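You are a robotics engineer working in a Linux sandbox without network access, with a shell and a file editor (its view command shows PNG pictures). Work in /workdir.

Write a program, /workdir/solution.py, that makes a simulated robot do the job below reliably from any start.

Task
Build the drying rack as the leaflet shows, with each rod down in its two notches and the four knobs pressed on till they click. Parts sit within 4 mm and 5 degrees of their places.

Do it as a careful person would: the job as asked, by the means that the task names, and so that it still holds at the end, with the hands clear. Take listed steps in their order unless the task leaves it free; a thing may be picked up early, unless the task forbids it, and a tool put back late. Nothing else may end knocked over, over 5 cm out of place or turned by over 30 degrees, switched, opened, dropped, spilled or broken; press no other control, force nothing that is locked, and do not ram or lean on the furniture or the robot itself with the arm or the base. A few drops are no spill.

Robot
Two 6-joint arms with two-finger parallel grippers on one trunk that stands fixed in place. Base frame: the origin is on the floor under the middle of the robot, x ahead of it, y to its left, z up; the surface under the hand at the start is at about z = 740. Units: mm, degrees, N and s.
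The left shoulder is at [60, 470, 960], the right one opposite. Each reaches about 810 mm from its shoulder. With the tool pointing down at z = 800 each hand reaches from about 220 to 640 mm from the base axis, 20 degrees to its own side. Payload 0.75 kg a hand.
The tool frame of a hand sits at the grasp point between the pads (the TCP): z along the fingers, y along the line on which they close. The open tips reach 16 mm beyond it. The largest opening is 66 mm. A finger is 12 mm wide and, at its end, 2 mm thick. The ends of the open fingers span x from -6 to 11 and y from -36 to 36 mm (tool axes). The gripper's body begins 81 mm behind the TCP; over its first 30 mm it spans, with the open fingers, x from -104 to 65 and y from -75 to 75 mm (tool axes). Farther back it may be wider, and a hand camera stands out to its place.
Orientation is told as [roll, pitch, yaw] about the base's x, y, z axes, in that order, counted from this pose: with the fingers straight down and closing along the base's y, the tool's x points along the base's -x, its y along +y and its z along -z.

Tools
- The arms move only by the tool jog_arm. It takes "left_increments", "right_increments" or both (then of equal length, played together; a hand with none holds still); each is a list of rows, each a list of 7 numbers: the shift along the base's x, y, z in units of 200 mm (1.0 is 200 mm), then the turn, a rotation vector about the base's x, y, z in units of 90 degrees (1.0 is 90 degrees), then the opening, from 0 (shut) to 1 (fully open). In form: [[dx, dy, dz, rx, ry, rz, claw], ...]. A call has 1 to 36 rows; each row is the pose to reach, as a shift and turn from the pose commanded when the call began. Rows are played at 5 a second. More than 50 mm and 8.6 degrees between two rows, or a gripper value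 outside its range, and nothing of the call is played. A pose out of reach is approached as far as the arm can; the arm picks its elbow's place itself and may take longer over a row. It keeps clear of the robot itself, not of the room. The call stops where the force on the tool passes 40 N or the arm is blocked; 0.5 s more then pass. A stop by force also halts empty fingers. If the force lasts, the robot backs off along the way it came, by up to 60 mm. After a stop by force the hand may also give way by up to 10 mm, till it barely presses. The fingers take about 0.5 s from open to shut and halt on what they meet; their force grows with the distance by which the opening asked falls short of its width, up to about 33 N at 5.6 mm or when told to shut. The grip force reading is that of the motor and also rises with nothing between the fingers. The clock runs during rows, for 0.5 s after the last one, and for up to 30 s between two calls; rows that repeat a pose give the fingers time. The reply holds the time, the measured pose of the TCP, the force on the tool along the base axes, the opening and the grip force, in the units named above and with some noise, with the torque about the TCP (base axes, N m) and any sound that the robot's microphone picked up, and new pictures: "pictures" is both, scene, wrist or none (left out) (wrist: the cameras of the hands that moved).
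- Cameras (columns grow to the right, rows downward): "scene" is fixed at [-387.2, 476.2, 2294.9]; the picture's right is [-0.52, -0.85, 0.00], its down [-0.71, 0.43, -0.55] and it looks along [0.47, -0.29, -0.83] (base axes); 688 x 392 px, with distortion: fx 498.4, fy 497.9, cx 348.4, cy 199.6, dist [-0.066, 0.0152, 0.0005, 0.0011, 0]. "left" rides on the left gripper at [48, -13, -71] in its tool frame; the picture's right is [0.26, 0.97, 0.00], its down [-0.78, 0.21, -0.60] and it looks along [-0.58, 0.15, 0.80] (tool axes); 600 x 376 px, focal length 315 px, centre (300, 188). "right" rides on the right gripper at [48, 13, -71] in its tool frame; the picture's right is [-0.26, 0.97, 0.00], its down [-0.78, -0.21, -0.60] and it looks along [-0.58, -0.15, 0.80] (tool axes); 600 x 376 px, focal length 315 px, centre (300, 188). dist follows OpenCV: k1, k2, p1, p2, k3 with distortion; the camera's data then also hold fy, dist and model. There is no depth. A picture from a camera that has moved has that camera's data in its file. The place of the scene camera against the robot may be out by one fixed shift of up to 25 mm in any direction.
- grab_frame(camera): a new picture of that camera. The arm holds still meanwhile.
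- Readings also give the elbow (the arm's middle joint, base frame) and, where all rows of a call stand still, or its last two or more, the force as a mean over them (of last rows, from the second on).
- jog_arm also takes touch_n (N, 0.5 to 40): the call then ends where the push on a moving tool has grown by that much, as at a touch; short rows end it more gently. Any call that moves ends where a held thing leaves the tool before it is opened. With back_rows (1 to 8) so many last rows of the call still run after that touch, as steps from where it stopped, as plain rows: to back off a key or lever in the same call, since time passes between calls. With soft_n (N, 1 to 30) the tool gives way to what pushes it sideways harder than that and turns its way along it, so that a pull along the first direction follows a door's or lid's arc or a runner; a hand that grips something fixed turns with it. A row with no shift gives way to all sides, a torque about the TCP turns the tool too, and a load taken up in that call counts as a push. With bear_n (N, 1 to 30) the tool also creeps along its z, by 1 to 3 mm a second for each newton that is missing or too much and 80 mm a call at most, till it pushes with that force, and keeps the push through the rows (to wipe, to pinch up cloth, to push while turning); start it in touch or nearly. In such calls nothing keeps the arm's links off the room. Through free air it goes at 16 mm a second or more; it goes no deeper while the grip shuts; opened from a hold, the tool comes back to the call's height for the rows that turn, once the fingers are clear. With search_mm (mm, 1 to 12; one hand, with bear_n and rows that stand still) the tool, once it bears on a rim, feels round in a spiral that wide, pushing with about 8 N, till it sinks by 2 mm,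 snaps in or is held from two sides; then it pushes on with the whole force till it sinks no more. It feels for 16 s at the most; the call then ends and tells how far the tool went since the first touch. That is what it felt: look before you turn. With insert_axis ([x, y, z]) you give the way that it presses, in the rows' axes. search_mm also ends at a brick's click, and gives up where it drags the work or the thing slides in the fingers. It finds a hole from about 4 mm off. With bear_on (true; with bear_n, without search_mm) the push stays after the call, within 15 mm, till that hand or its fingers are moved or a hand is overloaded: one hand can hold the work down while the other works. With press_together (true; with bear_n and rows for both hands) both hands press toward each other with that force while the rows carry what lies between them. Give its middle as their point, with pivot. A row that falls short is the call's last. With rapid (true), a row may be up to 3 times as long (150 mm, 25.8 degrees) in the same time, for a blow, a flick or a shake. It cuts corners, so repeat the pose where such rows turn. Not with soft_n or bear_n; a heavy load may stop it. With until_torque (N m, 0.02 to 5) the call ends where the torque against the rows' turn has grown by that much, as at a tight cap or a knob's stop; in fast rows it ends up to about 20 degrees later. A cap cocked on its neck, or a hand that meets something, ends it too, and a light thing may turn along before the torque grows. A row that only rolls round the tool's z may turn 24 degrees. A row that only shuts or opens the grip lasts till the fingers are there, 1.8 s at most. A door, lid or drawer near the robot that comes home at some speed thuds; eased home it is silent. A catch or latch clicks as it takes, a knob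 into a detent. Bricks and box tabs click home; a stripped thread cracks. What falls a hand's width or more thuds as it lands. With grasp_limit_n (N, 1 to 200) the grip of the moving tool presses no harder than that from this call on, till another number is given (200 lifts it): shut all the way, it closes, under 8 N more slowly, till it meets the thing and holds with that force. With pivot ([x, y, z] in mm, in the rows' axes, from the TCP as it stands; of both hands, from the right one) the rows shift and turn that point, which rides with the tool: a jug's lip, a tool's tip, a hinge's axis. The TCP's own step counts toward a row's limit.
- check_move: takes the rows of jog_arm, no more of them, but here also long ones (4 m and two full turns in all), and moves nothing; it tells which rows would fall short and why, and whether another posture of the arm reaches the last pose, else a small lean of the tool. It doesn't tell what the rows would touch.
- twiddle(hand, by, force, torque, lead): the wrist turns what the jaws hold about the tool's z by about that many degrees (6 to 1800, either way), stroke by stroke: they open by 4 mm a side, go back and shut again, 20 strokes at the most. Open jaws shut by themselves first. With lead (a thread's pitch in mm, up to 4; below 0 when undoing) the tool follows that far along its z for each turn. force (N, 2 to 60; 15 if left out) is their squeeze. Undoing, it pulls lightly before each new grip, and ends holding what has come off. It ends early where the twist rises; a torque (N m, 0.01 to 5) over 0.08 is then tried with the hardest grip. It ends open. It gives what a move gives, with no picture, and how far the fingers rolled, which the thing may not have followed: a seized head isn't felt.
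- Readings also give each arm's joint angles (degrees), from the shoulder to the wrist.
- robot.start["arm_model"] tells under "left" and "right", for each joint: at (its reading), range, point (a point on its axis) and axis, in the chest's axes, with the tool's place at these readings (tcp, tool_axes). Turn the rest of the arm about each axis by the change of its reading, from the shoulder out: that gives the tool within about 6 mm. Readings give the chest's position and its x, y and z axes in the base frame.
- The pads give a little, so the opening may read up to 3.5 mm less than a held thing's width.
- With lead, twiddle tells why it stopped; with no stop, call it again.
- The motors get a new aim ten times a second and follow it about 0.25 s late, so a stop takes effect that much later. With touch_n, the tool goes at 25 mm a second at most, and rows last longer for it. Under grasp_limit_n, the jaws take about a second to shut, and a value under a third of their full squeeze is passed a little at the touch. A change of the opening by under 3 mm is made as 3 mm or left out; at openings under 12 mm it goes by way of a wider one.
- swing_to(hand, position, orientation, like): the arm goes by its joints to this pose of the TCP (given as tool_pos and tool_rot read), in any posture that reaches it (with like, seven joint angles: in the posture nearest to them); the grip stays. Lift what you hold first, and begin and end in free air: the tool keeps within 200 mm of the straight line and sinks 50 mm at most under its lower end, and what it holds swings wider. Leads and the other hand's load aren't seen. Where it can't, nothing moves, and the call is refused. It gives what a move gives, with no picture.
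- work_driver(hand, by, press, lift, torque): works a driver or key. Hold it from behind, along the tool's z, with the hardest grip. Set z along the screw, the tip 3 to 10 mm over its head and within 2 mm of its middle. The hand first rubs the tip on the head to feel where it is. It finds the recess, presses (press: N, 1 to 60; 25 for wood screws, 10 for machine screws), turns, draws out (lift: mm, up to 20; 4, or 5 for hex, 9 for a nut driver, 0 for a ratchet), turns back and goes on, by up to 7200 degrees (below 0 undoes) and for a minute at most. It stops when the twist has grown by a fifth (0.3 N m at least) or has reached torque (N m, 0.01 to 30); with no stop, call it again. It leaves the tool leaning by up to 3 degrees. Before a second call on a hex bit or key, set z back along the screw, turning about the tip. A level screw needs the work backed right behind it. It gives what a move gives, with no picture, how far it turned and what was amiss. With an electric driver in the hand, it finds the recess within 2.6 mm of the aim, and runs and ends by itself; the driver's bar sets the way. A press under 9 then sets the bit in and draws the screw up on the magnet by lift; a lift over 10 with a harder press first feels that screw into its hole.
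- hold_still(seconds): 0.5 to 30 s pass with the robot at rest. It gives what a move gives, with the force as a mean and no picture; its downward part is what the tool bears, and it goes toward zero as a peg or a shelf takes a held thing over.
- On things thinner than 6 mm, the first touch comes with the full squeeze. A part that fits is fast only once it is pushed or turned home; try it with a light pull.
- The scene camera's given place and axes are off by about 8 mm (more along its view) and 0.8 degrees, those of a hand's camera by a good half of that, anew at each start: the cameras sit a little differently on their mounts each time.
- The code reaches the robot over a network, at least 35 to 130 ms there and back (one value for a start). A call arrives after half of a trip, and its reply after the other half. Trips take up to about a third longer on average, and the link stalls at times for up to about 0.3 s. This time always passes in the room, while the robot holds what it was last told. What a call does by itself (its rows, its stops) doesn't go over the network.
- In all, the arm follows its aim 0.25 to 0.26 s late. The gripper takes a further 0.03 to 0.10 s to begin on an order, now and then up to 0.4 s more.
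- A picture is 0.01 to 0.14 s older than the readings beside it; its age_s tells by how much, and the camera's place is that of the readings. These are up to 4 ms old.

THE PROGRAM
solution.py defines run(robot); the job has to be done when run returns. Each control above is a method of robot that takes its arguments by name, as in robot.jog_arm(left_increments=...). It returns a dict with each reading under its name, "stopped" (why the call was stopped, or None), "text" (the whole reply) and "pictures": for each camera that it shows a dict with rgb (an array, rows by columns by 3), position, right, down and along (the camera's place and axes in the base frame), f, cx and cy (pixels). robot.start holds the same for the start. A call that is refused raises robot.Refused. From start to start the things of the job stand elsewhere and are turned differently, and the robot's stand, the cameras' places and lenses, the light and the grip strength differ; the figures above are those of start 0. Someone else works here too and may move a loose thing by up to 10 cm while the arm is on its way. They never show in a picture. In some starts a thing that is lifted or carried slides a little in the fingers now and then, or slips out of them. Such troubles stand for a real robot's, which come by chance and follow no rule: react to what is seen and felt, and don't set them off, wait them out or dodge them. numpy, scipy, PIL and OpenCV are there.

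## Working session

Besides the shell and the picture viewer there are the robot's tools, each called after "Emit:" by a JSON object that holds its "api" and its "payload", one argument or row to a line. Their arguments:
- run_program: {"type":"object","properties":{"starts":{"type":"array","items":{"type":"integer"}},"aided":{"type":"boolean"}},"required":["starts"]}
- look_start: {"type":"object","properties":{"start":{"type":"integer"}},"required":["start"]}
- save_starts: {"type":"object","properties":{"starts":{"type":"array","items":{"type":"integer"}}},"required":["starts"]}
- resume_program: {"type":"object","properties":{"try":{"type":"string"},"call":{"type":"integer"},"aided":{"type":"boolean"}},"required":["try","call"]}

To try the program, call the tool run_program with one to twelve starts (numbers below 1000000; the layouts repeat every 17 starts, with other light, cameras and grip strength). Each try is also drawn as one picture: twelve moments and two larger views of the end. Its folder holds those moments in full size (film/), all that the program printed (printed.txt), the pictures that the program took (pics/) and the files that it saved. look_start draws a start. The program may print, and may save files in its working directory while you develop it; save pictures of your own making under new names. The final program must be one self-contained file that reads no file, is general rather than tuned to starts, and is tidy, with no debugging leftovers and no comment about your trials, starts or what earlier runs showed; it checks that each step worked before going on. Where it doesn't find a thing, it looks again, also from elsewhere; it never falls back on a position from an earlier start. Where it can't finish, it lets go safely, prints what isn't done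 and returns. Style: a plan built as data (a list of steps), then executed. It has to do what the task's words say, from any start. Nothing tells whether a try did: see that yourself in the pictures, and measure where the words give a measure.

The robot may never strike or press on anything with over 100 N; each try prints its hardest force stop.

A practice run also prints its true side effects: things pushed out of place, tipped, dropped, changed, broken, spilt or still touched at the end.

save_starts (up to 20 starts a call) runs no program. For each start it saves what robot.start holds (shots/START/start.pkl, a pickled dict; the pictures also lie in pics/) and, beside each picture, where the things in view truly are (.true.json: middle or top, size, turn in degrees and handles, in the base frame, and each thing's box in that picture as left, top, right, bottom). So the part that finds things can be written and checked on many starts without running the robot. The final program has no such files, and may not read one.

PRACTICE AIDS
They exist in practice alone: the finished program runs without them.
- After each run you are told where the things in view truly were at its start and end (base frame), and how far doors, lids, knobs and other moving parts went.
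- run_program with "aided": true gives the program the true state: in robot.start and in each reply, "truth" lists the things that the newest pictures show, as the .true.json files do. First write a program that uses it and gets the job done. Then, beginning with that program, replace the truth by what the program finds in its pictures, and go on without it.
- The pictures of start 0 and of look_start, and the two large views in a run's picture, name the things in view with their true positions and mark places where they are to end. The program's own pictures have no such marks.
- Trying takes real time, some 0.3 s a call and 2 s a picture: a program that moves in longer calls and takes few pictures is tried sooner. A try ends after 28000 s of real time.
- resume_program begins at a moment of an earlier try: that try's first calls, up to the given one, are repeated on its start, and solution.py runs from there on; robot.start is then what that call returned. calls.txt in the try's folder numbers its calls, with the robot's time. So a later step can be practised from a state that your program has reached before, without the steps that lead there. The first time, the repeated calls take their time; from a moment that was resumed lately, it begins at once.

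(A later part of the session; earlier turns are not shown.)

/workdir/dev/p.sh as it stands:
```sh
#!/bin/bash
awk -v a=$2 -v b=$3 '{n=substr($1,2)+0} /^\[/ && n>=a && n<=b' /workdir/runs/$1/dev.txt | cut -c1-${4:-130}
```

```bash
cd /workdir; dev/p.sh 018_start116 644 742 130 | grep -v "held\|travel"
```

```text
[644 1548s]   jog r 16r [ 331.7 -469.7 1094.1] F [2.9 0.2 1. ] gap 25.7 
[644 1548s]    fitted rod 32.0 [ 33.    0.3 192.7] [ 0.  57.3 -0. ]
[644 1548s] STEP 14 fit the rod at 0.0 base [405.7 -78.5 739.9] sim 1196 robot 1387s
[645 1549s]   look scene bas-2:0.96 lea-1:0.11
[645 1549s] TAKE right rod12 cost 0.5 q [ 23.7  23.8 121.1   0.1  35.3  23.3] part [ 374.7 -330.   753.9] [10.   0.1 -0. ]
[646 1551s]   jog r 12r [ 379.2 -329.8  810.4] F [-0.4 -0.5  1.9] gap 25.7 
[647 1552s]   look right rod12:1.00 rod13:1.00
[648 1553s]   jog r 6r [ 382.6 -329.2  780.8] F [-1.5 -0.7  0.6] gap 25.7 
[648 1553s]  settle right miss [-0.4 -1.1 -1.1] [-0.3  0.2  0.4]
[649 1554s]   look right rod12:0.99 rod13:1.00
[650 1555s]   jog r 6r [ 383.4 -329.5  766.6] F [-1.9 -0.4  2.2] gap 25.7 
[650 1555s]  settle right miss [-0.9 -0.7 -1.2] [-0.1  0.2  0.2]
[651 1557s]   jog r 3r [ 383.9 -329.9  766.6] F [-2.1 -0.2  2. ] gap 10.7 
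[652 1560s]   jog r 7r [ 384.3 -330.   806.7] F [-0.1  0.5 -2.5] gap 10.7 
[653 1561s]   look right rod12:0.80 rod13:1.00
[654 1562s]   look scene bas-2:0.96 lea-1:0.17
[654 1562s] FORCED DROP right rod
[655 1568s]   jog r 18r [ 396.4  -79.4 1058.9] F [-2.2 -3.3 -1.9] gap 45.6  heard: thud
[656 1569s]   jog r 4r [ 396.9  -79.3 1058.7] F [-1.4 -3.3 -1.6] gap 0.0 
[656 1569s] MISHAP the right arm was stopped: forced drop
[656 1569s] STEP 14 fit the rod at 0.0 base [405.7 -78.5 739.9] sim 1213 robot 1408s
[656 1569s]  FORGET rod 12
[657 1570s]   swi r 0r [ 396.6  -79.8 1058.8] F [-0.8 -2.2 -1.4] gap 0.0 
[658 1571s]   jog r 3r [ 397.2  -80.  1059.2] F [1.6 1.  0.2] gap 14.0 
[659 1573s]   jog r 15r [ 331.2 -468.5 1092.8] F [ 1.4 -1.4  0.9] gap 14.0 
[660 1574s]   look scene bas-2:0.96 lea-1:0.14
[661 1575s]   jog r 3r [ 331.  -469.  1092.7] F [1.3 0.  0.6] gap 65.6 
[662 1578s]   jog r 15r [ 435.5 -224.4 1046.6] F [-3.3 -0.3  0.5] gap 65.6 
[663 1578s]   look right bas-2:0.95 pos0:0.88 pos1:0.95 pos3:1.00 rai4:0.85 rai5:0.99 kno6:0.94 kno9:1.00 rod11:0.92 rod14:0.93
[664 1584s]   jog r 36r [ 277.5 -160.7 1017.2] F [-0.3  0.1  0.9] gap 65.6 
[665 1585s]   jog r 7r [ 256.5  -91.3 1046.3] F [ 0.4 -0.6  0.9] gap 65.6 
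[666 1586s]   look right bas-2:0.94 lea-1:0.14 pos0:0.70 pos1:1.00 pos2:1.00 pos3:0.95 rai4:0.88 rai5:0.95 kno8:0.97 kno9:0.97 rod
[667 1588s]   jog r 10r [ 307.5  -57.6 1170.5] F [ 0.  -3.8 -3.4] gap 65.6 
[668 1589s]   look right bas-2:0.96 pos2:0.97 rai4:0.89 rai5:0.99 kno9:0.98 rod11:1.00 rod14:0.92
[669 1592s]   jog r 20r [ 360.6 -262.1 1108.6] F [2.3 1.5 0.7] gap 65.6 
[670 1592s]   look right bas-2:0.95 pos1:1.00 pos3:1.00 rai5:0.93 kno9:0.95 rod11:1.00 rod14:1.00
[670 1596s]  found 3.6s
[670 1596s]    TRUTH | 670: [375.0, -464.0, 754.0] y-90.0 t90 | 653: [376.0, -332.0, 794.0] y-90.0 t90 | 654: [376.0, -331.0, 794.
[671 1601s]   jog r 19r [ 331.3 -470.4 1092.3] F [2.2 0.5 1.6] gap 65.6 
[672 1604s]   jog r 15r [ 229.8 -143.8  931.3] F [0.5 0.1 1.7] gap 65.6 
[673 1605s]   look right bas-2:0.96 lea-1:0.41 pos1:1.00 pos2:1.00 rai5:0.95 rod11:0.81 rod13:1.00 rod14:0.73
[674 1609s]   jog r 22r [ 474.6 -151.1  990.1] F [-4.5 -2.  -1. ] gap 65.6 
[675 1610s]   look right bas-2:0.97 pos0:0.98 rai4:0.86 kno6:0.99 rod11:0.94 rod14:0.98
[676 1614s]   jog r 19r [230.6 -17.9 930.8] F [-0.1  0.   1.2] gap 65.6 
[677 1614s]   look right bas-2:0.96 lea-1:0.37 pos0:0.82 pos2:1.00 rai4:0.78 rai5:0.65 kno7:0.80 rod11:0.71 rod13:0.72 rod14:0.57
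[678 1620s]   jog r 35r [ 367.9 -279.7  911.3] F [-0.1 -0.3  0.8] gap 65.6 
[679 1621s]   look right bas-2:0.97 pos0:0.89 pos2:0.98 rai4:1.00 rod13:1.00
[679 1625s]  found 3.9s
[679 1625s]    TRUTH | 679: [375.0, -464.0, 754.0] y-90.0 t90 | 653: [376.0, -332.0, 794.0] y-90.0 t90 | 654: [376.0, -331.0, 794.
[680 1631s]   jog r 21r [ 333.  -470.5 1095.2] F [ 1.1 -0.5 -1.5] gap 65.6 
[681 1636s]   jog r 30r [ 183.3 -101.4  998.6] F [-0.1 -1.5 -0.7] gap 65.6 
[682 1637s]   look right bas-2:0.99 pos2:0.94 pos3:0.98
[683 1639s]   jog r 8r [ 364.6 -102.2  998.7] F [-2.3 -1.9  0.1] gap 65.6 
[684 1640s]   look right bas-2:0.97 pos0:0.96 pos1:0.97 pos2:1.00 rai4:1.00 rai5:1.00 rod11:0.99 rod13:0.95 rod14:0.97
[685 1641s]   jog r 8r [ 541.9 -139.6  998.1] F [-1.7 -2.1  0.4] gap 65.6 
[686 1642s]   look right bas-2:0.99 lea-1:0.30 pos0:0.83 rod14:0.89
[687 1648s]   jog r 36r [ 608.9 -339.4 1081.2] F [-5.2 -0.9 -1.2] gap 65.6 
[688 1650s]   jog r 11r [ 625.7 -402.6  999.9] F [-4.   1.6 -1.1] gap 65.6 
[689 1650s]   look right bas-2:0.97 rod13:1.00
[690 1652s]   jog r 7r [ 480.  -414.7  997.4] F [ 3.6 -1.2 -0.5] gap 65.6 
[691 1652s]   look right bas-2:0.99 pos2:0.97 rod13:1.00
[692 1655s]   jog r 13r [ 204.1 -344.9  999.7] F [0.8 0.3 1.1] gap 65.6 
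[693 1655s]   look right bas-2:0.98 rod13:0.74
[694 1657s]   jog r 12r [ 289.3 -607.   998.4] F [-2.2  2.  -0.7] gap 65.6 
[695 1658s]   look right 
[696 1659s]   jog r 7r [ 436.3 -591.9  999.1] F [-2.7  2.3 -1. ] gap 65.6 
[697 1660s]   look right 
[698 1661s]   jog r 6r [ 553.5 -531.5 1002.2] F [-2.9  1.7 -0.8] gap 65.6 
[699 1662s]   look right 
[699 1667s]  found 5.5s | rod [ 379.8 -462.3  755.7] [10.  0. -0.] | rod [620.  -88.8 745.5] [ 2.8  9.6 -0.1]
[699 1667s]    TRUTH | 699: [405.0, -99.0, 850.0] y-7.0 t129 | 699: [375.0, -464.0, 754.0] y-90.0 t90
[700 1672s]   jog r 9r [ 407.3 -518.9  858.7] F [0.4 0.7 0.9] gap 65.6 
[701 1673s]   look right rod12:0.99
[702 1675s]   jog r 14r [ 393.6 -397.9  856.7] F [ 3.3  1.5 -0.3] gap 65.6 
[703 1676s]   look right rod12:0.95
[703 1676s] STUDIED rod [ 379.2 -461.8  753.8] [10.   0.1  0. ]
[704 1679s]   jog r 16r [ 332.9 -469.4 1094.7] F [ 0.8  0.2 -1.2] gap 65.6 
[705 1679s]   look scene bas-2:0.94 lea-1:0.14
[705 1679s] TAKE right rod12 cost 0.4 q [  1.5  20.9 127.   -0.   32.    1.2] part [ 379.2 -461.8  753.8] [10.   0.1  0. ]
[706 1680s]   jog r 3r [ 332.7 -468.8 1095.5] F [ 1.1  0.3 -0.8] gap 25.6 
[707 1682s]   jog r 11r [ 381.5 -462.9  810.1] F [-0.5  0.5  0.1] gap 25.6 
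[708 1683s]   look right rod12:1.00
[709 1685s]   jog r 6r [ 381.6 -462.7  778.7] F [-0.7  0.1  1.9] gap 25.6 
[709 1685s]  settle right miss [1.3 0.8 0.7] [ 0.1 -0.4  0.4]
[710 1685s]   look right rod12:1.00
[711 1687s]   jog r 6r [ 383.2 -462.1  765.9] F [ 0.2 -1.   1.9] gap 25.6 
[711 1687s]  settle right miss [-0.2  0.1 -0.7] [ 0.   0.1 -0. ]
[712 1688s]   jog r 3r [ 383.3 -462.1  765.5] F [1.9 0.4 7.3] gap 10.7 
[713 1691s]   jog r 7r [ 384.5 -460.8  806.3] F [ 0.9  0.1 -2.6] gap 10.7 
[714 1691s]   look right rod12:0.73
[715 1692s]   look scene bas-2:0.96 lea-1:0.14
[716 1697s]   jog r 20r [402.2 -75.6 973.9] F [-2.3 -3.4 -1. ] gap 10.7 
[717 1698s]   look right bas-2:1.00 rai5:1.00 rod11:0.96 rod12:0.93 rod14:0.94
[718 1704s]   jog l 20r [ 478.2   59.6 1034.5] F [-4.4  1.2  0.5] gap 65.8 
[719 1704s]   look left bas-2:0.96 pos1:0.70 pos2:1.00 pos3:1.00 rai4:0.87 rai5:0.93 kno6:0.96 kno7:1.00 rod11:0.79 rod12:0.78 rod
[720 1711s]   jog l 28r [ 281.9   36.6 1000.8] F [ 0.4 -0.1  2. ] gap 65.8 
[721 1712s]   look left bas-2:0.86 lea-1:0.04 pos0:0.87 pos1:0.91 pos2:0.96 rai4:0.90 rai5:0.78 kno7:0.76 kno8:1.00 rod11:1.00 rod
[722 1713s]   jog r 5r [403.6 -76.3 961.7] F [0.1 0.8 1.1] gap 10.7 
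[723 1715s]   jog r 5r [404.9 -77.5 957. ] F [2.9 4.7 0.3] gap 10.7 
[724 1716s]   look left bas-2:0.84 lea-1:0.00 pos0:0.84 pos1:0.96 pos2:0.96 rai4:0.92 rai5:0.71 kno7:0.66 kno8:1.00 rod11:0.97 rod
[725 1718s]   jog r 3r [403.  -77.5 956.4] F [ 0.6  0.2 -1.7] gap 10.7 
[726 1719s]   jog r 3r [403.1 -76.7 956.8] F [ 0.   0.3 -0.7] gap 10.7 
[726 1719s]  settle right miss [ 0.6 -0.2  0.5  0.6 -0.2 -1.5] [-0.4 -0.3 -0. ]
[727 1720s]   look left bas-2:0.84 lea-1:0.00 pos0:0.86 pos1:0.92 pos2:0.98 rai4:0.84 rai5:0.66 kno7:0.41 kno8:1.00 rod11:0.94 rod
[727 1720s] LOWER [-0.5  0.3 12.8  0.4  0.   0. ] goal [403.7 -76.9 944.3]
[728 1724s]   jog r 5r [403.9 -76.9 952.1] F [-0.7  0.2  0.9] gap 10.7 
[729 1728s]   jog r 5r [404.3 -76.1 948.5] F [0.6 0.9 4.7] gap 10.7 
[730 1731s]   jog r 4r [404.4 -75.6 944.7] F [-0.7  0.9  4.8] gap 10.7 
[731 1736s]   jog r 4r [404.1 -76.  944.4] F [1.3 1.5 9.9] gap 10.7 push 3
[732 1740s]   jog r 4r [403.5 -75.8 944.7] F [ 2.2  2.6 -0.3] gap 10.7 
[732 1740s] LOWERED left 0.1 [-0.2  1.1  0.4  0.1 -0.1  0.3]
[733 1741s]   look left bas-2:0.96 lea-1:0.04 pos0:0.96 pos1:0.96 pos2:0.98 rai4:0.97 rai5:0.90 kno7:0.18 kno8:1.00 rod11:0.82 rod
[734 1743s]   jog r 3r [403.9 -76.3 943.7] F [ 3.5  3.9 -1.2] gap 25.7 
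[735 1745s]   jog r 8r [394.8 -76.2 988.1] F [ 0.7  0.4 -1.4] gap 25.7 
[736 1746s]   look left bas-2:0.93 lea-1:0.04 pos0:0.96 pos1:0.80 pos2:0.98 rai4:1.00 rai5:0.90 kno7:1.00 kno8:1.00 rod11:0.95 rod
[737 1747s]   look right bas-2:0.96 rai5:0.99 rod11:0.99 rod12:1.00 rod14:0.98
[737 1747s] MISFIT rod 1.3
[738 1751s]   jog l 26r [ 332.9  470.7 1094.8] F [ 0.3 -0.5 -1.8] gap 65.8 
[739 1753s]   jog r 15r [ 333.  -469.2 1093.8] F [2.3 0.7 0.2] gap 25.7 
[739 1753s]    fitted rod 0.0 [  0.2  -2.2 193.3] [-0.2 57.3  0.1]
[739 1753s] STEP 15 fit the rod at -32.0 base [405.3 -79.3 739.9] sim 1387 robot 1573s
[740 1754s]   look scene bas-2:0.87 lea-1:0.11
[740 1754s] TAKE right rod13 cost 1.3 q [23.3 41.9 91.1 11.6 75.2 17.2] part [ 376.7 -287.   755.4] [10.   0.1  0. ]
[741 1759s]   jog r 22r [ 409.5 -286.7  806.3] F [ 1.8 -0.7 -1.4] gap 25.7 
[742 1760s]   look right rod13:1.00
```

```bash
cd /workdir; cat src/s4.py
```

```text
from s3 import *


# ---------------------------------------------------------------- what is where

CALIBRATION = np.array([1.3, 0.7, 0.7, 2.3, 2.3, 3.5,  0.02, 0.02, 0.04, 0.15, 0.15, 0.15])
FLEX = np.array([0.0, 0.0, 0.04, 0.4, 0.2, 0.2])
WOBBLE = spread(0.5, 0.15)
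OUTLINE_ERROR = spread(0.12, 0.08)
PARTS = {POST: 4, RAIL: 2, KNOB: 4, ROD: 5}
RANGE = {POST: 600.0, RAIL: 600.0, KNOB: 380.0, ROD: 500.0}
PAD = np.array([3.4, 0.0, 10.0])


class Arm:
    """An arm's readings, and its errors: joint offsets, joint flex and the tool's wobble."""

    def __init__(self, hand, slot):
        self.hand, self.slot = hand, slot
        self.joints, self.gap = np.zeros(6), FULL_GAP
        self.errors = np.r_[np.zeros(6), FLEX, np.zeros(6)]
        self.load = np.zeros(6)

    def posture(self):
        return self.joints + self.errors[:6] + self.errors[6:12] * self.load

    def reading_for(self, posture, push=0.0):
        return posture - self.errors[:6] - self.errors[6:12] * load(self.hand, posture, push)


class Body:
    """A thing with a frame in its parent: the room (None), an arm's tool or the base."""

    def __init__(self, shape, slot):
        self.shape, self.slot = shape, slot
        self.parent = self.frame = self.last_seen = None
        self.astray = self.studied = False


class World:
    """A Kalman filter over both arms' errors and the frames of all cameras and things."""

    def __init__(self):
        self.arms = {hand: Arm(hand, slice(18 * i, 18 * i + 18)) for i, hand in enumerate(HANDS)}
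        shapes = [None] * 5 + [BASE, LEAFLET] + [shape for shape, n in PARTS.items() for _ in range(n)]
        self.bodies = [Body(shape, slice(36 + 6 * i, 42 + 6 * i)) for i, shape in enumerate(shapes)]
        self.cameras = dict(zip(HANDS + ("scene",), self.bodies))
        self.fingers = dict(zip(HANDS, self.bodies[3:]))
        self.backdrops = {hand: [] for hand in HANDS}
        self.base, self.leaflet, *self.parts = self.bodies[5:]
        self.doubt = np.zeros((self.bodies[-1].slot.stop,) * 2)
        for hand, arm in self.arms.items():
            self.doubt[arm.slot, arm.slot] = np.diag(np.r_[CALIBRATION ** 2, WOBBLE.diagonal()])
            self.put(self.fingers[hand], pose(), spread(0, 0), arm)

    def locate(self, thing):
        """A thing's frame in the room, and how the filter's errors move it."""
        rates = np.zeros((6, len(self.doubt)))
        if thing is None:
            return pose(), rates
        if isinstance(thing, Arm):
            joints = jacobian(thing.hand, thing.posture())
            rates[:, thing.slot] = np.hstack([joints, joints * thing.load, np.eye(6)])
            return nudge(tool_at(thing.hand, thing.posture()), thing.errors[12:]), rates
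        parent, rates = self.locate(thing.parent)
        frame = parent @ thing.frame
        rates = lever(origin(frame) - origin(parent)) @ rates
        rates[:, thing.slot] += in_axes(parent)
        return frame, rates

    def frame(self, thing):
        if thing is None:
            return pose()
        if isinstance(thing, Arm):
            return nudge(tool_at(thing.hand, thing.posture()), thing.errors[12:])
        return self.frame(thing.parent) @ thing.frame

    def relative(self, thing, reference):
        """A thing's frame in the room, and how the errors move it against the reference."""
        (frame, rates), (other, other_rates) = self.locate(thing), self.locate(reference)
        return frame, rates - lever(origin(frame) - origin(other)) @ other_rates

    def uncertainty(self, thing, reference):
        rates = self.relative(thing, reference)[1]
        return rates @ self.doubt @ rates.T

    def put(self, body, frame, doubt, parent=None):
        """Starts a body afresh at this frame in its parent."""
        body.frame, body.parent = frame, parent
        self.doubt[body.slot] = self.doubt[:, body.slot] = 0
        self.doubt[body.slot, body.slot] = doubt

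    def attach(self, body, parent):
        frame, rates = self.relative(body, parent)
        holder = self.frame(parent)
        change = np.eye(len(self.doubt))
        change[body.slot] = in_axes(holder).T @ rates
        self.doubt = change @ self.doubt @ change.T
        body.frame, body.parent = inverse(holder) @ frame, parent

    def loosen(self, body, doubt):
        self.doubt[body.slot, body.slot] += doubt

    def shake(self, arm, kept, strength=1.0):
        """Forgets a share of the tool's wobble, which changes as the arm moves or presses."""
        wobble = slice(arm.slot.start + 12, arm.slot.stop)
        arm.errors[12:] *= kept
        self.doubt[wobble] *= kept
        self.doubt[:, wobble] *= kept
        self.doubt[wobble, wobble] += (1 - kept ** 2) * strength ** 2 * WOBBLE

    def read(self, arm, joints, gap, push):
        moved = norm(joints - arm.joints)
        if moved > 0.25:
            self.shake(arm, np.exp(-moved / 14 - 0.03))
        arm.joints, arm.gap, arm.load = joints, gap, load(arm.hand, joints, push)

    def update(self, rates, information, pull, error):
        """Takes in a measurement of rates @ errors that has this much systematic error."""
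        blur = np.linalg.inv(np.eye(6) + information @ error)
        information, pull = blur @ information, blur @ pull
        shared = self.doubt @ rates.T
        gain = shared @ np.linalg.inv(np.eye(6) + information @ rates @ shared)
        self.doubt = self.doubt - gain @ information @ shared.T
        self.doubt = (self.doubt + self.doubt.T) / 2
        correction = gain @ pull
        for arm in self.arms.values():
            arm.errors += correction[arm.slot]
        for body in self.bodies:
            if body.frame is not None:
                body.frame = nudge(body.frame, correction[body.slot])

    def assume(self, body, expected, doubt):
        """Takes it that the body is about at this frame in its parent."""
        rates = np.zeros((6, len(self.doubt)))
        rates[:, body.slot] = np.eye(6)
        information = np.linalg.inv(doubt)
        self.update(rates, information, information @ step_to(body.frame, expected), spread(0, 0))

    def held(self, hand):
        return next((part for part in self.parts if part.parent is self.arms[hand]), None)

    def known(self):
        return [body for body in [self.base, self.leaflet] + self.parts if body.frame is not None]

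    def loose(self, shape):
        return [part for part in self.known() if part.shape is shape and part.parent is None]

    def forget(self, part):
        part.last_seen = origin(self.frame(part))
        part.frame = part.parent = None
        part.studied = False

    def solids(self, bodies, hands=()):
        things = [("platform", PLATFORM, pose())]
        things += [(body, body.shape.solids, self.frame(body)) for body in bodies]
        for hand in hands:
            arm = self.arms[hand]
            centres, radii = arm_balls(hand, arm.posture(), gripper_balls(arm.gap))
            things.append((arm, balls(centres[0], radii), pose()))
        return things

    def play(self, body):
        """How far a body may have gone unnoticed, in its parent's axes."""
        if body is self.base:
            return spread((5, 5, 0.01), (0.01, 0.01, 2))
        if isinstance(body.parent, Arm):
            arm = lever(origin(body.frame) - PAD)
            return arm @ spread((4, 0.4, 4), (1.5, 10, 1.5)) @ arm.T
        return spread((4, 4, 2), (2, 2, 3)) if body.shape is not KNOB else spread(3, 8)

    # -------- seeing

    def develop(self, name, shot):
        """Makes a picture of a shot, with what is known to block its view."""
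        picture, camera = Picture(shot), self.cameras[name]
        if camera.frame is None and name in HANDS:
            mount = inverse(tool_at(name, self.arms[name].joints)) @ picture.frame
            self.put(camera, mount, spread(5, 0.6), self.arms[name])
        elif camera.frame is None:
            self.put(camera, picture.frame, spread(18, 0.8))
        picture.frame = self.frame(camera)
        others = [hand for hand in HANDS if hand != name]
        aloft = [body for body in self.known() if body is self.leaflet or isinstance(body.parent, Arm)]
        picture.hiding = self.solids(aloft, others)
        picture.scene = Scene(self.solids(self.known(), others))
        return picture

    def see(self, name, picture):
        """Updates everything from a picture; tells how well each body in view matched."""
        camera = self.cameras[name]
        if name in HANDS:
            self.see_fingers(name, picture)
        matches = {}
        for body in self.known():
            if body in self.parts and norm(origin(self.frame(body) - picture.frame)) > RANGE[body.shape]:
                continue
            support = self.see_body(body, camera, picture)
            if support is not None:
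                matches[body] = support
        picture.frame = self.frame(camera)
        return matches

    def see_fingers(self, hand, picture):
        """Places the camera against the fingers, in a blend of pictures, and masks the fingers."""
        camera, body, arm = self.cameras[hand], self.fingers[hand], self.arms[hand]
        shape = Fingers(arm.gap)
        if hand in self.backdrops and arm.gap > FULL_GAP - 1.5:
            self.backdrops[hand].append(picture.tones[DARK])
            blend = copy.copy(picture)
            blend.tones = {DARK: np.mean(self.backdrops[hand], axis=0)}
            frame, rates = self.relative(body, camera)
            doubt = rates @ self.doubt @ rates.T + spread(0.2, 0.1)
            if len(self.backdrops[hand]) >= 4:
                fit = fit_outline(shape, frame, doubt, [blend], start=grope(shape, frame, doubt, [blend]))
                if fit.support > 0.9:
                    self.update(rates, fit.information, fit.pull, spread(0.4, 0.5))
                    del self.backdrops[hand]
        picture.frame = self.frame(camera)
        margin = 5 + 5 * np.sqrt(self.doubt[camera.slot, camera.slot][:3, :3].trace())
        picture.cover([place(self.frame(arm), hull) for hull in shape.hulls()], margin)

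    def see_body(self, body, camera, picture):
        picture.frame = self.frame(camera)
        frame, rates = self.relative(body, camera)
        doubt = rates @ self.doubt @ rates.T + OUTLINE_ERROR
        vague = np.sqrt(doubt[:3, :3].trace()) > 7
        if vague and len(picture.sight(body.shape, frame, body).tone) < 40:
            return None
        start = grope(body.shape, frame, doubt, [picture], body) if vague else None
        fit = fit_outline(body.shape, frame, doubt, [picture], body, start)
        if fit.count < 18:
            return None
        step = step_to(frame, fit.frame)
        surprising = step @ np.linalg.solve(doubt, step) > 20
        if (fit.support < 0.65 or surprising) and fit.count > 25 and body is not self.leaflet:
            axes = in_axes(self.frame(body.parent))
            watched = isinstance(body.parent, Arm) and body.parent is not camera.parent
            for play in (self.play(body), 6 * self.play(body))[:1 + watched]:
                wide = doubt + axes @ play @ axes.T
                start = grope(body.shape, frame, wide, [picture], body, samples=240)
                wider = fit_outline(body.shape, frame, wide, [picture], body, start)
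                if wider.count > 25 and wider.support > max(0.72, fit.support + (-0.03 if surprising else 0.12)):
                    self.loosen(body, play)
                    fit = wider
                    break
        if fit.support > 0.55:
            self.update(rates, fit.information, fit.pull, OUTLINE_ERROR * (1 + 60 * (body is self.leaflet)))
        return fit.support

    # -------- finding

    def find_base(self, picture):
        view, shown = plan_view([picture], WOOD, TABLE + BASE.TOP, *WORK_AREA, 5.0)
        score, yaws = match_footprint(BASE, np.eye(3), np.arange(-60, 61, 4), view, shown, 5.0)
        best = np.unravel_index(score.argmax(), score.shape)
        frame = pose([*(WORK_AREA[0] + 5.0 * np.array(best)), TABLE], turn(Z * yaws[best]))
        doubt = spread((10, 10, 5), (0.5, 0.5, 3))
        fit = fit_outline(BASE, grope(BASE, frame, doubt, [picture], self.base), doubt, [picture], self.base)
        if fit.support < 0.6 or fit.count < 50:
            return False
        self.put(self.base, frame, spread((25, 25, 0.05), (0.02, 0.02, 3)))
        self.see_body(self.base, self.cameras["scene"], picture)
        return True

    def find_leaflet(self, picture):
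        """Tries every stand on the table with the leaflet's face toward the robot."""
        stands = np.array(list(itertools.product(range(500, 880, 14), range(-380, 381, 14), range(-32, 33, 4))))
        frames = pose(stands * [1, 1, 0] + TABLE * Z, turns(stands * Z) @ turn(Y * LEAFLET.LEAN))
        sight = picture.sight(LEAFLET, frames[len(frames) // 2], everywhere=True)
        doubt, fits = spread((8, 8, 1), (0.5, 1, 2.5)), []
        for frame in frames[np.argsort(-picture.contrast(sight, frames, 14))[:40:5]]:
            fits.append(fit_outline(LEAFLET, grope(LEAFLET, frame, doubt, [picture]), doubt, [picture]))
        best = max(fits, key=lambda fit: fit.support * min(fit.count, 40))
        if best.support > 0.45:
            self.put(self.leaflet, best.frame, spread((10, 10, 1), (1, 1, 3)))
        return best.support > 0.45

    def find_parts(self, shapes, pictures, low, high, level=TABLE):
        """The shapes and frames of unknown parts that lie about at this level, the clearest first."""
        found = []
        low, high = np.maximum(low[:2], WORK_AREA[0]), np.minimum(high[:2], WORK_AREA[1])
        for tone in {shape.tone for shape in shapes}:
            alike = [shape for shape in shapes if shape.tone == tone]
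            known = self.solids([body for body in self.known() if not isinstance(body.parent, Arm)])
            for score, centre, yaw in self.candidates(alike, pictures, low, high, level, known):
                taken = known + [(shape, shape.solids, frame) for _, shape, frame in found]
                if Scene(taken).distance(centre[None], 20)[0] > (6 if tone == TEAL else 3):
                    trials = [self.try_part(shape, pose(centre, turn(Z * yaw) @ shape.rests[0]), pictures)
                              for shape in alike]
                    best = max(trials, key=lambda trial: trial[0])
                    if best[0] > 0.5 and Scene(taken).distance(origin(best[2])[None], 20)[0] > 2:
                        found.append(best)
        return [trial[1:] for trial in sorted(found, key=lambda trial: -trial[0])]

    def candidates(self, shapes, pictures, low, high, level, known, cell=2.0):
        peaks = []
        for height in (level + 12, level + 20, level + 30):
            view, shown = plan_view(pictures, shapes[0].tone, height, low, high, cell, known)
            for shape in shapes:
                yaws = [0] if shape is KNOB else np.arange(0, 180, 3)
                score, yaw = match_footprint(shape, shape.rests[0], yaws, view, shown, cell)
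                tops = (score >= cv2.dilate(score, np.ones((9, 9)))) & (score > 0.3)
                peaks += [(score[i, j], np.r_[low + cell * np.array([i, j]), height], yaw[i, j])
                          for i, j in zip(*np.nonzero(tops))]
        kept = []
        for peak in sorted(peaks, key=lambda peak: -peak[0]):
            offsets = [(peak[1] - centre) @ turn(Z * yaw) for _, centre, yaw in kept]
            if all(abs(x) > shapes[0].length / 2 + 3 or abs(y) > 14 for x, y, _ in offsets):
                kept.append(peak)
        return kept[:9]

    def try_part(self, shape, frame, pictures, body=None):
        """The best match, with its frame, of a part that lies about like this, either way round or up."""
        pictures = sorted(pictures, key=lambda picture: -len(picture.sight(shape, frame, body).tone))[:3]
        frame = grope(shape, frame, spread(4, 14) if shape is KNOB else spread(5, (5, 5, 3)), pictures, body, 300)
        fits = []
        for rest in shape.rests:
            for spin in (0,) if shape is ROD or abs(rest[2, 2]) > 0.99 else (
                    np.arange(0, 360, 45) if shape is KNOB else (0, 180) if shape is POST else (0,)):
                guess = pose(origin(frame), turn(Z * spin) @ rest)
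                if shape is not KNOB:
                    guess[:3, :3] = frame[:3, :3] @ shape.rests[0].T @ guess[:3, :3]
                    axis, wide = guess[:3, :3] @ shape.axis, spread(1.5, 1)
                    wide[:3, :3] += 15 ** 2 * np.outer(axis, axis)
                    guess = grope(shape, guess, wide, pictures, body, 160)
                fits.append(fit_outline(shape, guess, spread(2.5, 14 if shape is KNOB else 2), pictures, body))
        rated = []
        for fit in sorted(fits, key=lambda fit: -fit.support)[:4]:
            singly = [fit_outline(shape, fit.frame, spread(0.7, 0.5), [picture], body) for picture in pictures]
            support = sum(one.support * one.count for one in singly) / (sum(one.count for one in singly) + 8)
            rated.append((support, shape, fit.frame))
        return max(rated, key=lambda trial: trial[0])
```

```bash
cd /workdir; cat src/s5.py
```

```text
from s4 import *


# ---------------------------------------------------------------- choosing grips, views and routes

Grips = namedtuple("Grips", "tool cost")
Choice = namedtuple("Choice", "cost tool joints")
Meeting = namedtuple("Meeting", "cost giver_joints choice")
BACK_OFF, RISE, GRIP_ROOM = 45.0, 40.0, 14.0
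HANDOVER_COST = 9.0
SPINS = pose(rotation=turns(np.outer(np.arange(0, 360, 15), Z)))
MEETING_FRAMES = pose(np.array([[(x, 0, z)] for x in (290, 390) for z in (930, 990, 1050, 1110)]),
                      Rotation.random(500, random_state=0).as_matrix()).reshape(-1, 4, 4)
AIM_PIXEL = np.array([290.0, 105.0])
REST = np.array([0.0, -28.0, 112.0, 0.0, 78.0, 0.0])


def grips(shape, offsets, tilts, best_tilt=0.0):
    """Tool frames, in a part's frame, whose tips stay just clear of what it lies on."""
    tools, costs = [], []
    rolls = [pose()] if shape.round else [turned(X * roll) @ turned(Y * -90) for roll in (0, 90, 180, 270)]
    for roll, offset, tilt, flip in itertools.product(rolls, offsets, tilts, (1, -1)):
        sin, cos = np.sin(np.radians(tilt)), np.cos(np.radians(tilt))
        bite = 5.0 if shape is KNOB else (min(shape.radius - 1.6, 7.5) - 5 * abs(sin)) / cos
        y, z = flip * Y, -cos * X - sin * Z
        pad = pose(Z * offset, np.column_stack([np.cross(y, z), y, z]))
        tools.append(roll @ pad @ pose((-3.4, 0, bite - TIP)))
        costs.append((offset / 45) ** 2 + ((tilt - best_tilt) / 45) ** 2)
    return Grips(np.array(tools), np.array(costs))


GRIPS = {POST: grips(POST, (-70, -35, -15, 5, 25, 45), range(-45, 46, 15)),
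         RAIL: grips(RAIL, (-80, -48, -16, 0, 16, 48, 80), range(-45, 46, 15)),
         ROD: grips(ROD, (-105, -70, -45, -20, 0, 20, 45, 70, 105), range(-45, 46, 15)),
         KNOB: grips(KNOB, (0,), [*range(-90, 91, 15), 38, 52], best_tilt=70)}


def open_gap(shape):
    return 2 * shape.radius + GRIP_ROOM


def spun(shape, frame):
    """The frames that a part may have and still lie just like this."""
    return along(frame[:3, 2], origin(frame)) @ SPINS if shape.round else frame[None]


def points_along(shape, frame):
    """A part's ends and its middle."""
    return place(frame, np.outer([-0.5, 0, 0.5], shape.axis) * shape.length)


def lowest(shape, frame):
    """About the height of a part's lowest point."""
    rise = abs(frame[2, :3] @ shape.axis)
    return origin(frame)[2] - rise * shape.length / 2 - np.sqrt(1 - min(rise, 1) ** 2) * shape.radius


def cheapest(costs, count):
    """The indices of so many of the lowest finite costs, the lowest first."""
    return np.argsort(costs)[:min(count, np.isfinite(costs).sum())]


def backed(tools, distance):
    return tools @ pose(-Z * distance)


def all_grips(shape):
    """The grips at every spin about a round part's axis, as [spin, grip]."""
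    return (SPINS if shape.round else pose()[None])[:, None] @ GRIPS[shape].tool


def passing_costs(shape, offer):
    """The cost of each of all_grips for a second hand, while the first holds by this one."""
    swept = np.vstack([gripper_balls(open_gap(shape))]
                      + [GRIPPER_BALLS - [0, 0, back, 0] for back in (BACK_OFF / 2, BACK_OFF)])
    centres, radii = swept[:, :3], swept[:, 3]
    tools = inverse(offer) @ all_grips(shape)
    second = centres @ tools[..., :3, :3].swapaxes(-1, -2) + origin(tools)[..., None, :]
    room = (cdist(second.reshape(-1, 3), centres) - radii).min(1).reshape(second.shape[:-1])
    room = (room - radii).min(-1)
    return np.where(room > 2, HANDOVER_COST + GRIPS[shape].cost + (np.maximum(14 - room, 0) / 6) ** 2, np.inf)


@functools.cache
def passing_table(shape):
    """The cost of passing a part from each grip to each other, at the best spin."""
    return np.array([passing_costs(shape, offer).min(0) for offer in GRIPS[shape].tool])


def clearance(hand, joints, carried, scene, finger_floor=None, limit=30.0):
    """For each posture, the least distance from the arm and its load to anything."""
    centres, radii = arm_balls(hand, joints, carried)
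    gaps = scene.distance(centres, radii + limit) - radii
    heights = centres[..., 2] - radii - TABLE - BOARD
    fingers, count = 2 * len(FINGER_BALLS), len(carried)
    if finger_floor is not None:
        heights[:, :fingers] = np.where(heights[:, :fingers] + TABLE + BOARD > finger_floor, limit, -1)
    pedestal = np.broadcast_to(SHOULDER[hand] - np.outer([20, 110], Z), (len(centres), 2, 3))
    own = np.concatenate([centres[:, count:count + 4], centres[:, -5:], pedestal], axis=1)
    apart = np.linalg.norm(centres[:, fingers:count, None] - own[:, None], axis=-1)
    apart -= radii[fingers:count, None] + np.r_[45, 30, 30, 30, [35] * 5, 70, 100]
    return np.minimum(np.minimum(gaps, heights).min(1), apart.min((1, 2)))


class Passage:
    """The search for a route between two postures; near them less than the margin will do."""

    def __init__(self, hand, start, goal, carried, scene, margin):
        self.hand, self.carried, self.scene, self.margin = hand, carried, scene, margin
        self.ends = np.array([start, goal])
        self.end_points = origin(tool_at(hand, self.ends))
        self.end_room = clearance(hand, self.ends, carried, scene, limit=margin + 1)

    def free(self, joints, extra=0.0):
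        away = np.linalg.norm(origin(tool_at(self.hand, joints))[:, None] - self.end_points, axis=-1)
        needed = np.minimum((self.end_room - 1.5 + 0.12 * away).min(1), self.margin) + extra
        in_range = ((joints > JOINT_RANGE[0] - 1) & (joints < JOINT_RANGE[1] + 1)).all(1)
        return in_range & (clearance(self.hand, joints, self.carried, self.scene, limit=self.margin + 2) > needed)

    def straight(self, a, b):
        count = int(np.abs((b - a) * [1, 1, 0.8, 0.4, 0.5, 0.3]).max() / 1.2) + 3
        return self.free(np.linspace(a, b, count)[1:]).all()

    def near(self, end, tools):
        both = postures(self.hand, np.array(tools)).reshape(-1, 6)
        return both[np.abs(both - end).max(1) < 110]

    def detours(self, random):
        """Postures above, behind and round both ends, and between them."""
        start, goal = self.ends
        nodes = [start + random.rand(50, 1) * (goal - start) - [0, 22, 0, 0, 0, 0]
                 + random.randn(50, 6) * [14, 14, 16, 20, 20, 25]]
        for end, tool in zip(self.ends, tool_at(self.hand, self.ends)):
            nodes += [self.near(end, [shifted(tool, Z * height) for height in (50, 110, 190)]
                                + [backed(tool, distance) for distance in (50, 110)]),
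                      end - np.outer([12, 25, 40], np.eye(6)[1]),
                      end - [0, 10, 0, 0, 0, 0] + random.randn(8, 6) * [8, 8, 10, 12, 12, 15]]
        return np.vstack(nodes)

    def wriggle(self, random):
        """Postures that lead out of a narrow start, from a tree of small steps."""
        def marks(joints):
            tools = tool_at(self.hand, joints)
            points = np.array([(0, 0, -120), self.carried[len(gripper_balls(0)), :3], self.carried[-1, :3]])
            return (points @ tools[:, :3, :3].transpose(0, 2, 1) + origin(tools)[:, None]).reshape(-1, 9)

        tool, tree, parents = tool_at(self.hand, self.ends[0]), self.ends[:1], [0]
        for _ in range(90):
            aims = self.near(self.ends[0], pose(origin(tool) + random.randn(150, 3) * 130 + 80 * Z,
                                                turns(random.randn(150, 3) * [15, 15, 45]) @ tool[:3, :3]))
            distances = cdist(marks(aims), marks(tree))
            nearest = distances.argmin(1)
            steps = tree[nearest] + (aims - tree[nearest]) * np.minimum(22 / distances.min(1), 1)[:, None]
            good = self.free(steps, 0.7) & (steps[:, 2] > 27)
            tree, parents = np.vstack([tree, steps[good]]), parents + list(nearest[good])
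            away = np.linalg.norm((marks(tree) - marks(tree[:1])).reshape(-1, 3, 3), axis=2).min(1)
            if away.max() > 250:
                break
        chain = [away.argmax()]
        while chain[-1]:
            chain.append(parents[chain[-1]])
        return tree[chain[:-1]]

    def shortest(self, nodes):
        nodes = np.vstack([self.ends, nodes[self.free(nodes) & (nodes[:, 2] > 27)]])
        lengths = np.linalg.norm((nodes[:, None] - nodes) * [1, 1, 1, 0.5, 0.5, 0.4], axis=-1)
        lengths, proven = 3 + lengths + lengths ** 2 / 150, set()
        for _ in range(600):
            costs, before = dijkstra(lengths, indices=0, return_predecessors=True)
            if costs[1] > 1e5:
                break
            chain = [1]
            while chain[0] != 0:
                chain.insert(0, before[chain[0]])
            for a, b in zip(chain, chain[1:]):
                if (a, b) not in proven and not self.straight(nodes[a], nodes[b]):
                    lengths[a, b] = lengths[b, a] = 1e6
                    break
                proven.add((a, b))
            else:
                return list(nodes[chain[1:]])
        return None

    def find(self, random):
        if self.end_room[1] < -2:
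            return None
        if self.straight(*self.ends):
            return [self.ends[1]]
        for attempt in range(3):
            nodes = self.detours(random)
            if attempt and len(self.carried) > len(gripper_balls(0)):
                nodes = np.vstack([nodes, self.wriggle(random)])
            route = self.shortest(nodes)
            if route:
                return route
        return None


class Planner:
    """Finds postures and routes that keep an arm clear of everything known."""

    def __init__(self, world):
        self.world = world
        self.lenses = {}
        self.random = np.random.RandomState(1)

    def obstacles(self, hand, other_arm=True, without=()):
        world = self.world
        bodies = [body for body in world.known() if body is not world.held(hand) and body not in without]
        return world.solids(bodies, [OTHER[hand]] if other_arm else [])

    def carried(self, hand):
        part, own = self.world.held(hand), gripper_balls(self.world.arms[hand].gap)
        return np.vstack([own, part_balls(part.shape, part.frame)]) if part else own

    def rate(self, hand, tools, gap, scene, floor=None, rise=0.0, margin=1.5):
        """The cost and posture of each tool frame, to be reached from behind and from above."""
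        stages = [tools, backed(tools, BACK_OFF / 3), backed(tools, BACK_OFF)]
        stages += [shifted(tools, Z * height) for height in (rise / 2, rise) if rise]
        stages = np.array([postures(hand, stage) for stage in stages])
        costs = awkwardness(stages).max(0)
        costs[~(np.abs(stages - stages[0]).max((0, 3)) < 40)] = np.inf
        joints = stages[:, costs.argmin(0), np.arange(len(tools))]
        cost = costs.min(0)
        for stage in joints:
            open_ = np.flatnonzero(np.isfinite(cost))
            if len(open_):
                room = clearance(hand, stage[open_], gripper_balls(gap), scene, floor, margin + 10) - margin
                cost[open_] += np.where(room > 0, (np.maximum(5.5 - room, 0) / 4) ** 2, np.inf)
        return cost, joints[0]

    def best_for_each(self, hand, shape, frames, tools, scene, **limits):
        """For each of these grips, the best choice among the part's frames."""
        tools = frames[:, None] @ tools
        cost, joints = self.rate(hand, tools.reshape(-1, 4, 4), open_gap(shape), scene, **limits)
        cost, joints = cost.reshape(tools.shape[:2]), joints.reshape(tools.shape[:2] + (6,))
        best = cost.argmin(0), np.arange(tools.shape[1])
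        return Choice(cost[best], tools[best], joints[best])

    def deliveries(self, hand, part, goals, tools, margin=1.5):
        """For each of these grips, the best way to leave the part at one of the goal frames."""
        scene = Scene(self.obstacles(hand, other_arm=False, without=[part]))
        return self.best_for_each(hand, part.shape, goals, tools, scene,
                                  floor=TABLE + margin - 3, rise=RISE + 8, margin=margin)

    def delivery(self, part, goals):
        """The best way to leave a part, held as it is, at one of the goal frames."""
        choices = self.deliveries(part.parent.hand, part, goals, inverse(part.frame)[None], margin=-1.5)
        return Choice(*(column[0] for column in choices))

    def prospects(self, hand, part, goals):
        """For each hand and grip, what it costs to have this hand leave the part at a goal."""
        direct = self.deliveries(hand, part, goals, GRIPS[part.shape].tool).cost
        passed_once = (passing_table(part.shape) + direct).min(1)
        passed_twice = (passing_table(part.shape) + passed_once).min(1)
        return {hand: np.minimum(direct, passed_twice), OTHER[hand]: passed_once}, direct

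    def pickups(self, hand, part, margin):
        """For each grip, the best way to take the part from where it lies."""
        frame = self.world.frame(part)
        scene = Scene(self.obstacles(hand, other_arm=False))
        choices = self.best_for_each(hand, part.shape, spun(part.shape, frame), GRIPS[part.shape].tool, scene,
                                     floor=max(TABLE - 2, lowest(part.shape, frame) + margin - 1.8),
                                     rise=RISE, margin=margin)
        return choices._replace(cost=choices.cost + GRIPS[part.shape].cost)

    def way_out(self, hand, part, choice):
        """Whether a part that is taken like this can then be carried away."""
        in_hand = inverse(choice.tool) @ self.world.frame(part)
        carried = np.vstack([gripper_balls(2 * part.shape.radius), part_balls(part.shape, in_hand)])
        start = nearest_posture(hand, shifted(choice.tool, Z * RISE), choice.joints)
        scene = Scene(self.obstacles(hand, other_arm=False, without=[part]))
        return Passage(hand, start, REST, carried, scene, 8.0).find(self.random) is not None

    def meeting(self, giver, part, offer, prospects, frames=MEETING_FRAMES, margin=28.0):
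        """Where a hand that holds a part by this grip offers it, and how the other takes it."""
        taker, shape = OTHER[giver], part.shape
        scene = Scene(self.obstacles(giver, other_arm=False, without=[part]))
        takes, take_costs = all_grips(shape).reshape(-1, 4, 4), (passing_costs(shape, offer) + prospects).ravel()
        chosen = cheapest(take_costs, 150)
        takes, take_costs = takes[chosen], take_costs[chosen]

        own = part_balls(shape, pose())
        centres = own[:, :3] @ frames[:, :3, :3].transpose(0, 2, 1) + origin(frames)[:, None]
        frames = frames[(scene.distance(centres, own[:, 3] + margin + 1) > own[:, 3] + margin).all(1)]
        if not len(frames) or not len(takes):
            return None
        offer_costs, offer_joints = self.rate(giver, frames @ offer, open_gap(shape), scene, margin=margin)
        offer_costs += (origin(frames)[:, 2] - TABLE) / 200
        chosen = cheapest(offer_costs, 250)
        if not len(chosen):
            return None
        tools = (frames[chosen, None] @ takes).reshape(-1, 4, 4)
        costs = (offer_costs[chosen, None] + take_costs).ravel()
        offer_joints = np.repeat(offer_joints[chosen], len(takes), axis=0)
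        chosen = cheapest(costs + awkwardness(postures(taker, tools)).min(0), 400)
        if not len(chosen):
            return None
        tools, offer_joints = tools[chosen], offer_joints[chosen]
        reach_costs, joints = self.rate(taker, tools, open_gap(shape), scene, margin=margin)
        costs = costs[chosen] + reach_costs
        gripper = gripper_balls(open_gap(shape))
        for best in cheapest(costs, 60):
            (first, radii), (second, _) = (arm_balls(hand, posture, gripper) for hand, posture in (
                (giver, offer_joints[best]), (taker, joints[best])))
            room = cdist(first[0], second[0]) - radii - radii[:, None]
            if min(room[len(gripper):].min(), room[:, len(gripper):].min()) > BACK_OFF + 10:
                return Meeting(costs[best], offer_joints[best], Choice(costs[best], tools[best], joints[best]))
        return None

    def viewpoint(self, hand, targets, distances, slopes, earlier=(), margin=25.0, keep_clear=()):
        """A posture from which the hand's camera sees most of these points from a new side."""
        world, lens = self.world, self.lenses[hand]
        centre, mount = np.mean(targets, axis=0), world.cameras[hand].frame
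        scene = Scene(self.obstacles(hand) + list(keep_clear))
        blocking = Scene(self.obstacles(hand))
        aim = along(np.r_[(AIM_PIXEL - lens.centre) / lens.focal, 1], (0, 0, 0))
        rolled = SPINS[::2] @ inverse(aim)
        cameras, costs = [], []
        for azimuth, slope, distance in itertools.product(range(0, 360, 20), slopes, distances):
            way = turn(Z * azimuth) @ turn(-Y * slope) @ X
            eye = centre + distance * way
            if norm(eye - SHOULDER[hand]) > 740:
                continue
            lengths = np.linalg.norm(targets - eye, axis=1)
            open_ = blocking.hit(eye, unit(targets - eye))[0] > lengths - 15
            frames = along(-way, eye) @ rolled
            local = (targets - eye) @ frames[:, :3, :3]
            pixels = local[..., :2] / np.maximum(local[..., 2:], 1) * lens.focal + lens.centre
            seen = (lens.shows(pixels) & open_).mean(1)
            stale = sum(max(0, 1 - angle(way, origin(camera) - centre) / 60) for camera, _ in earlier)
            cameras.append(frames)
            costs.append(np.where(seen > 0.25, 12 * (1 - seen) + 8 * stale + distance / 70, np.inf))
        if not cameras:
            return None
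        joints = postures(hand, np.concatenate(cameras) @ inverse(mount)).reshape(-1, 6)
        cost = np.tile(np.concatenate(costs), 2) + 0.6 * awkwardness(joints)
        cost += np.nan_to_num(np.abs(joints - world.arms[hand].joints).max(1)) / 120
        for _, posture in earlier:
            cost += np.nan_to_num(np.maximum(1 - np.linalg.norm(joints - posture, axis=1) / 90, 0))
        order = cheapest(cost, 1200)
        for batch in np.array_split(order, len(order) // 100 + 1) if len(order) else ():
            free = clearance(hand, joints[batch], gripper_balls(FULL_GAP), scene, limit=margin + 1) > margin
            if free.any():
                return joints[batch[free.argmax()]]
        return None

    def route(self, hand, goal, margin):
        """Postures between which the arm can go straight by its joints; None if there are none."""
        start, scene = self.world.arms[hand].posture(), Scene(self.obstacles(hand))
        return Passage(hand, start, goal, self.carried(hand), scene, margin).find(self.random)
```

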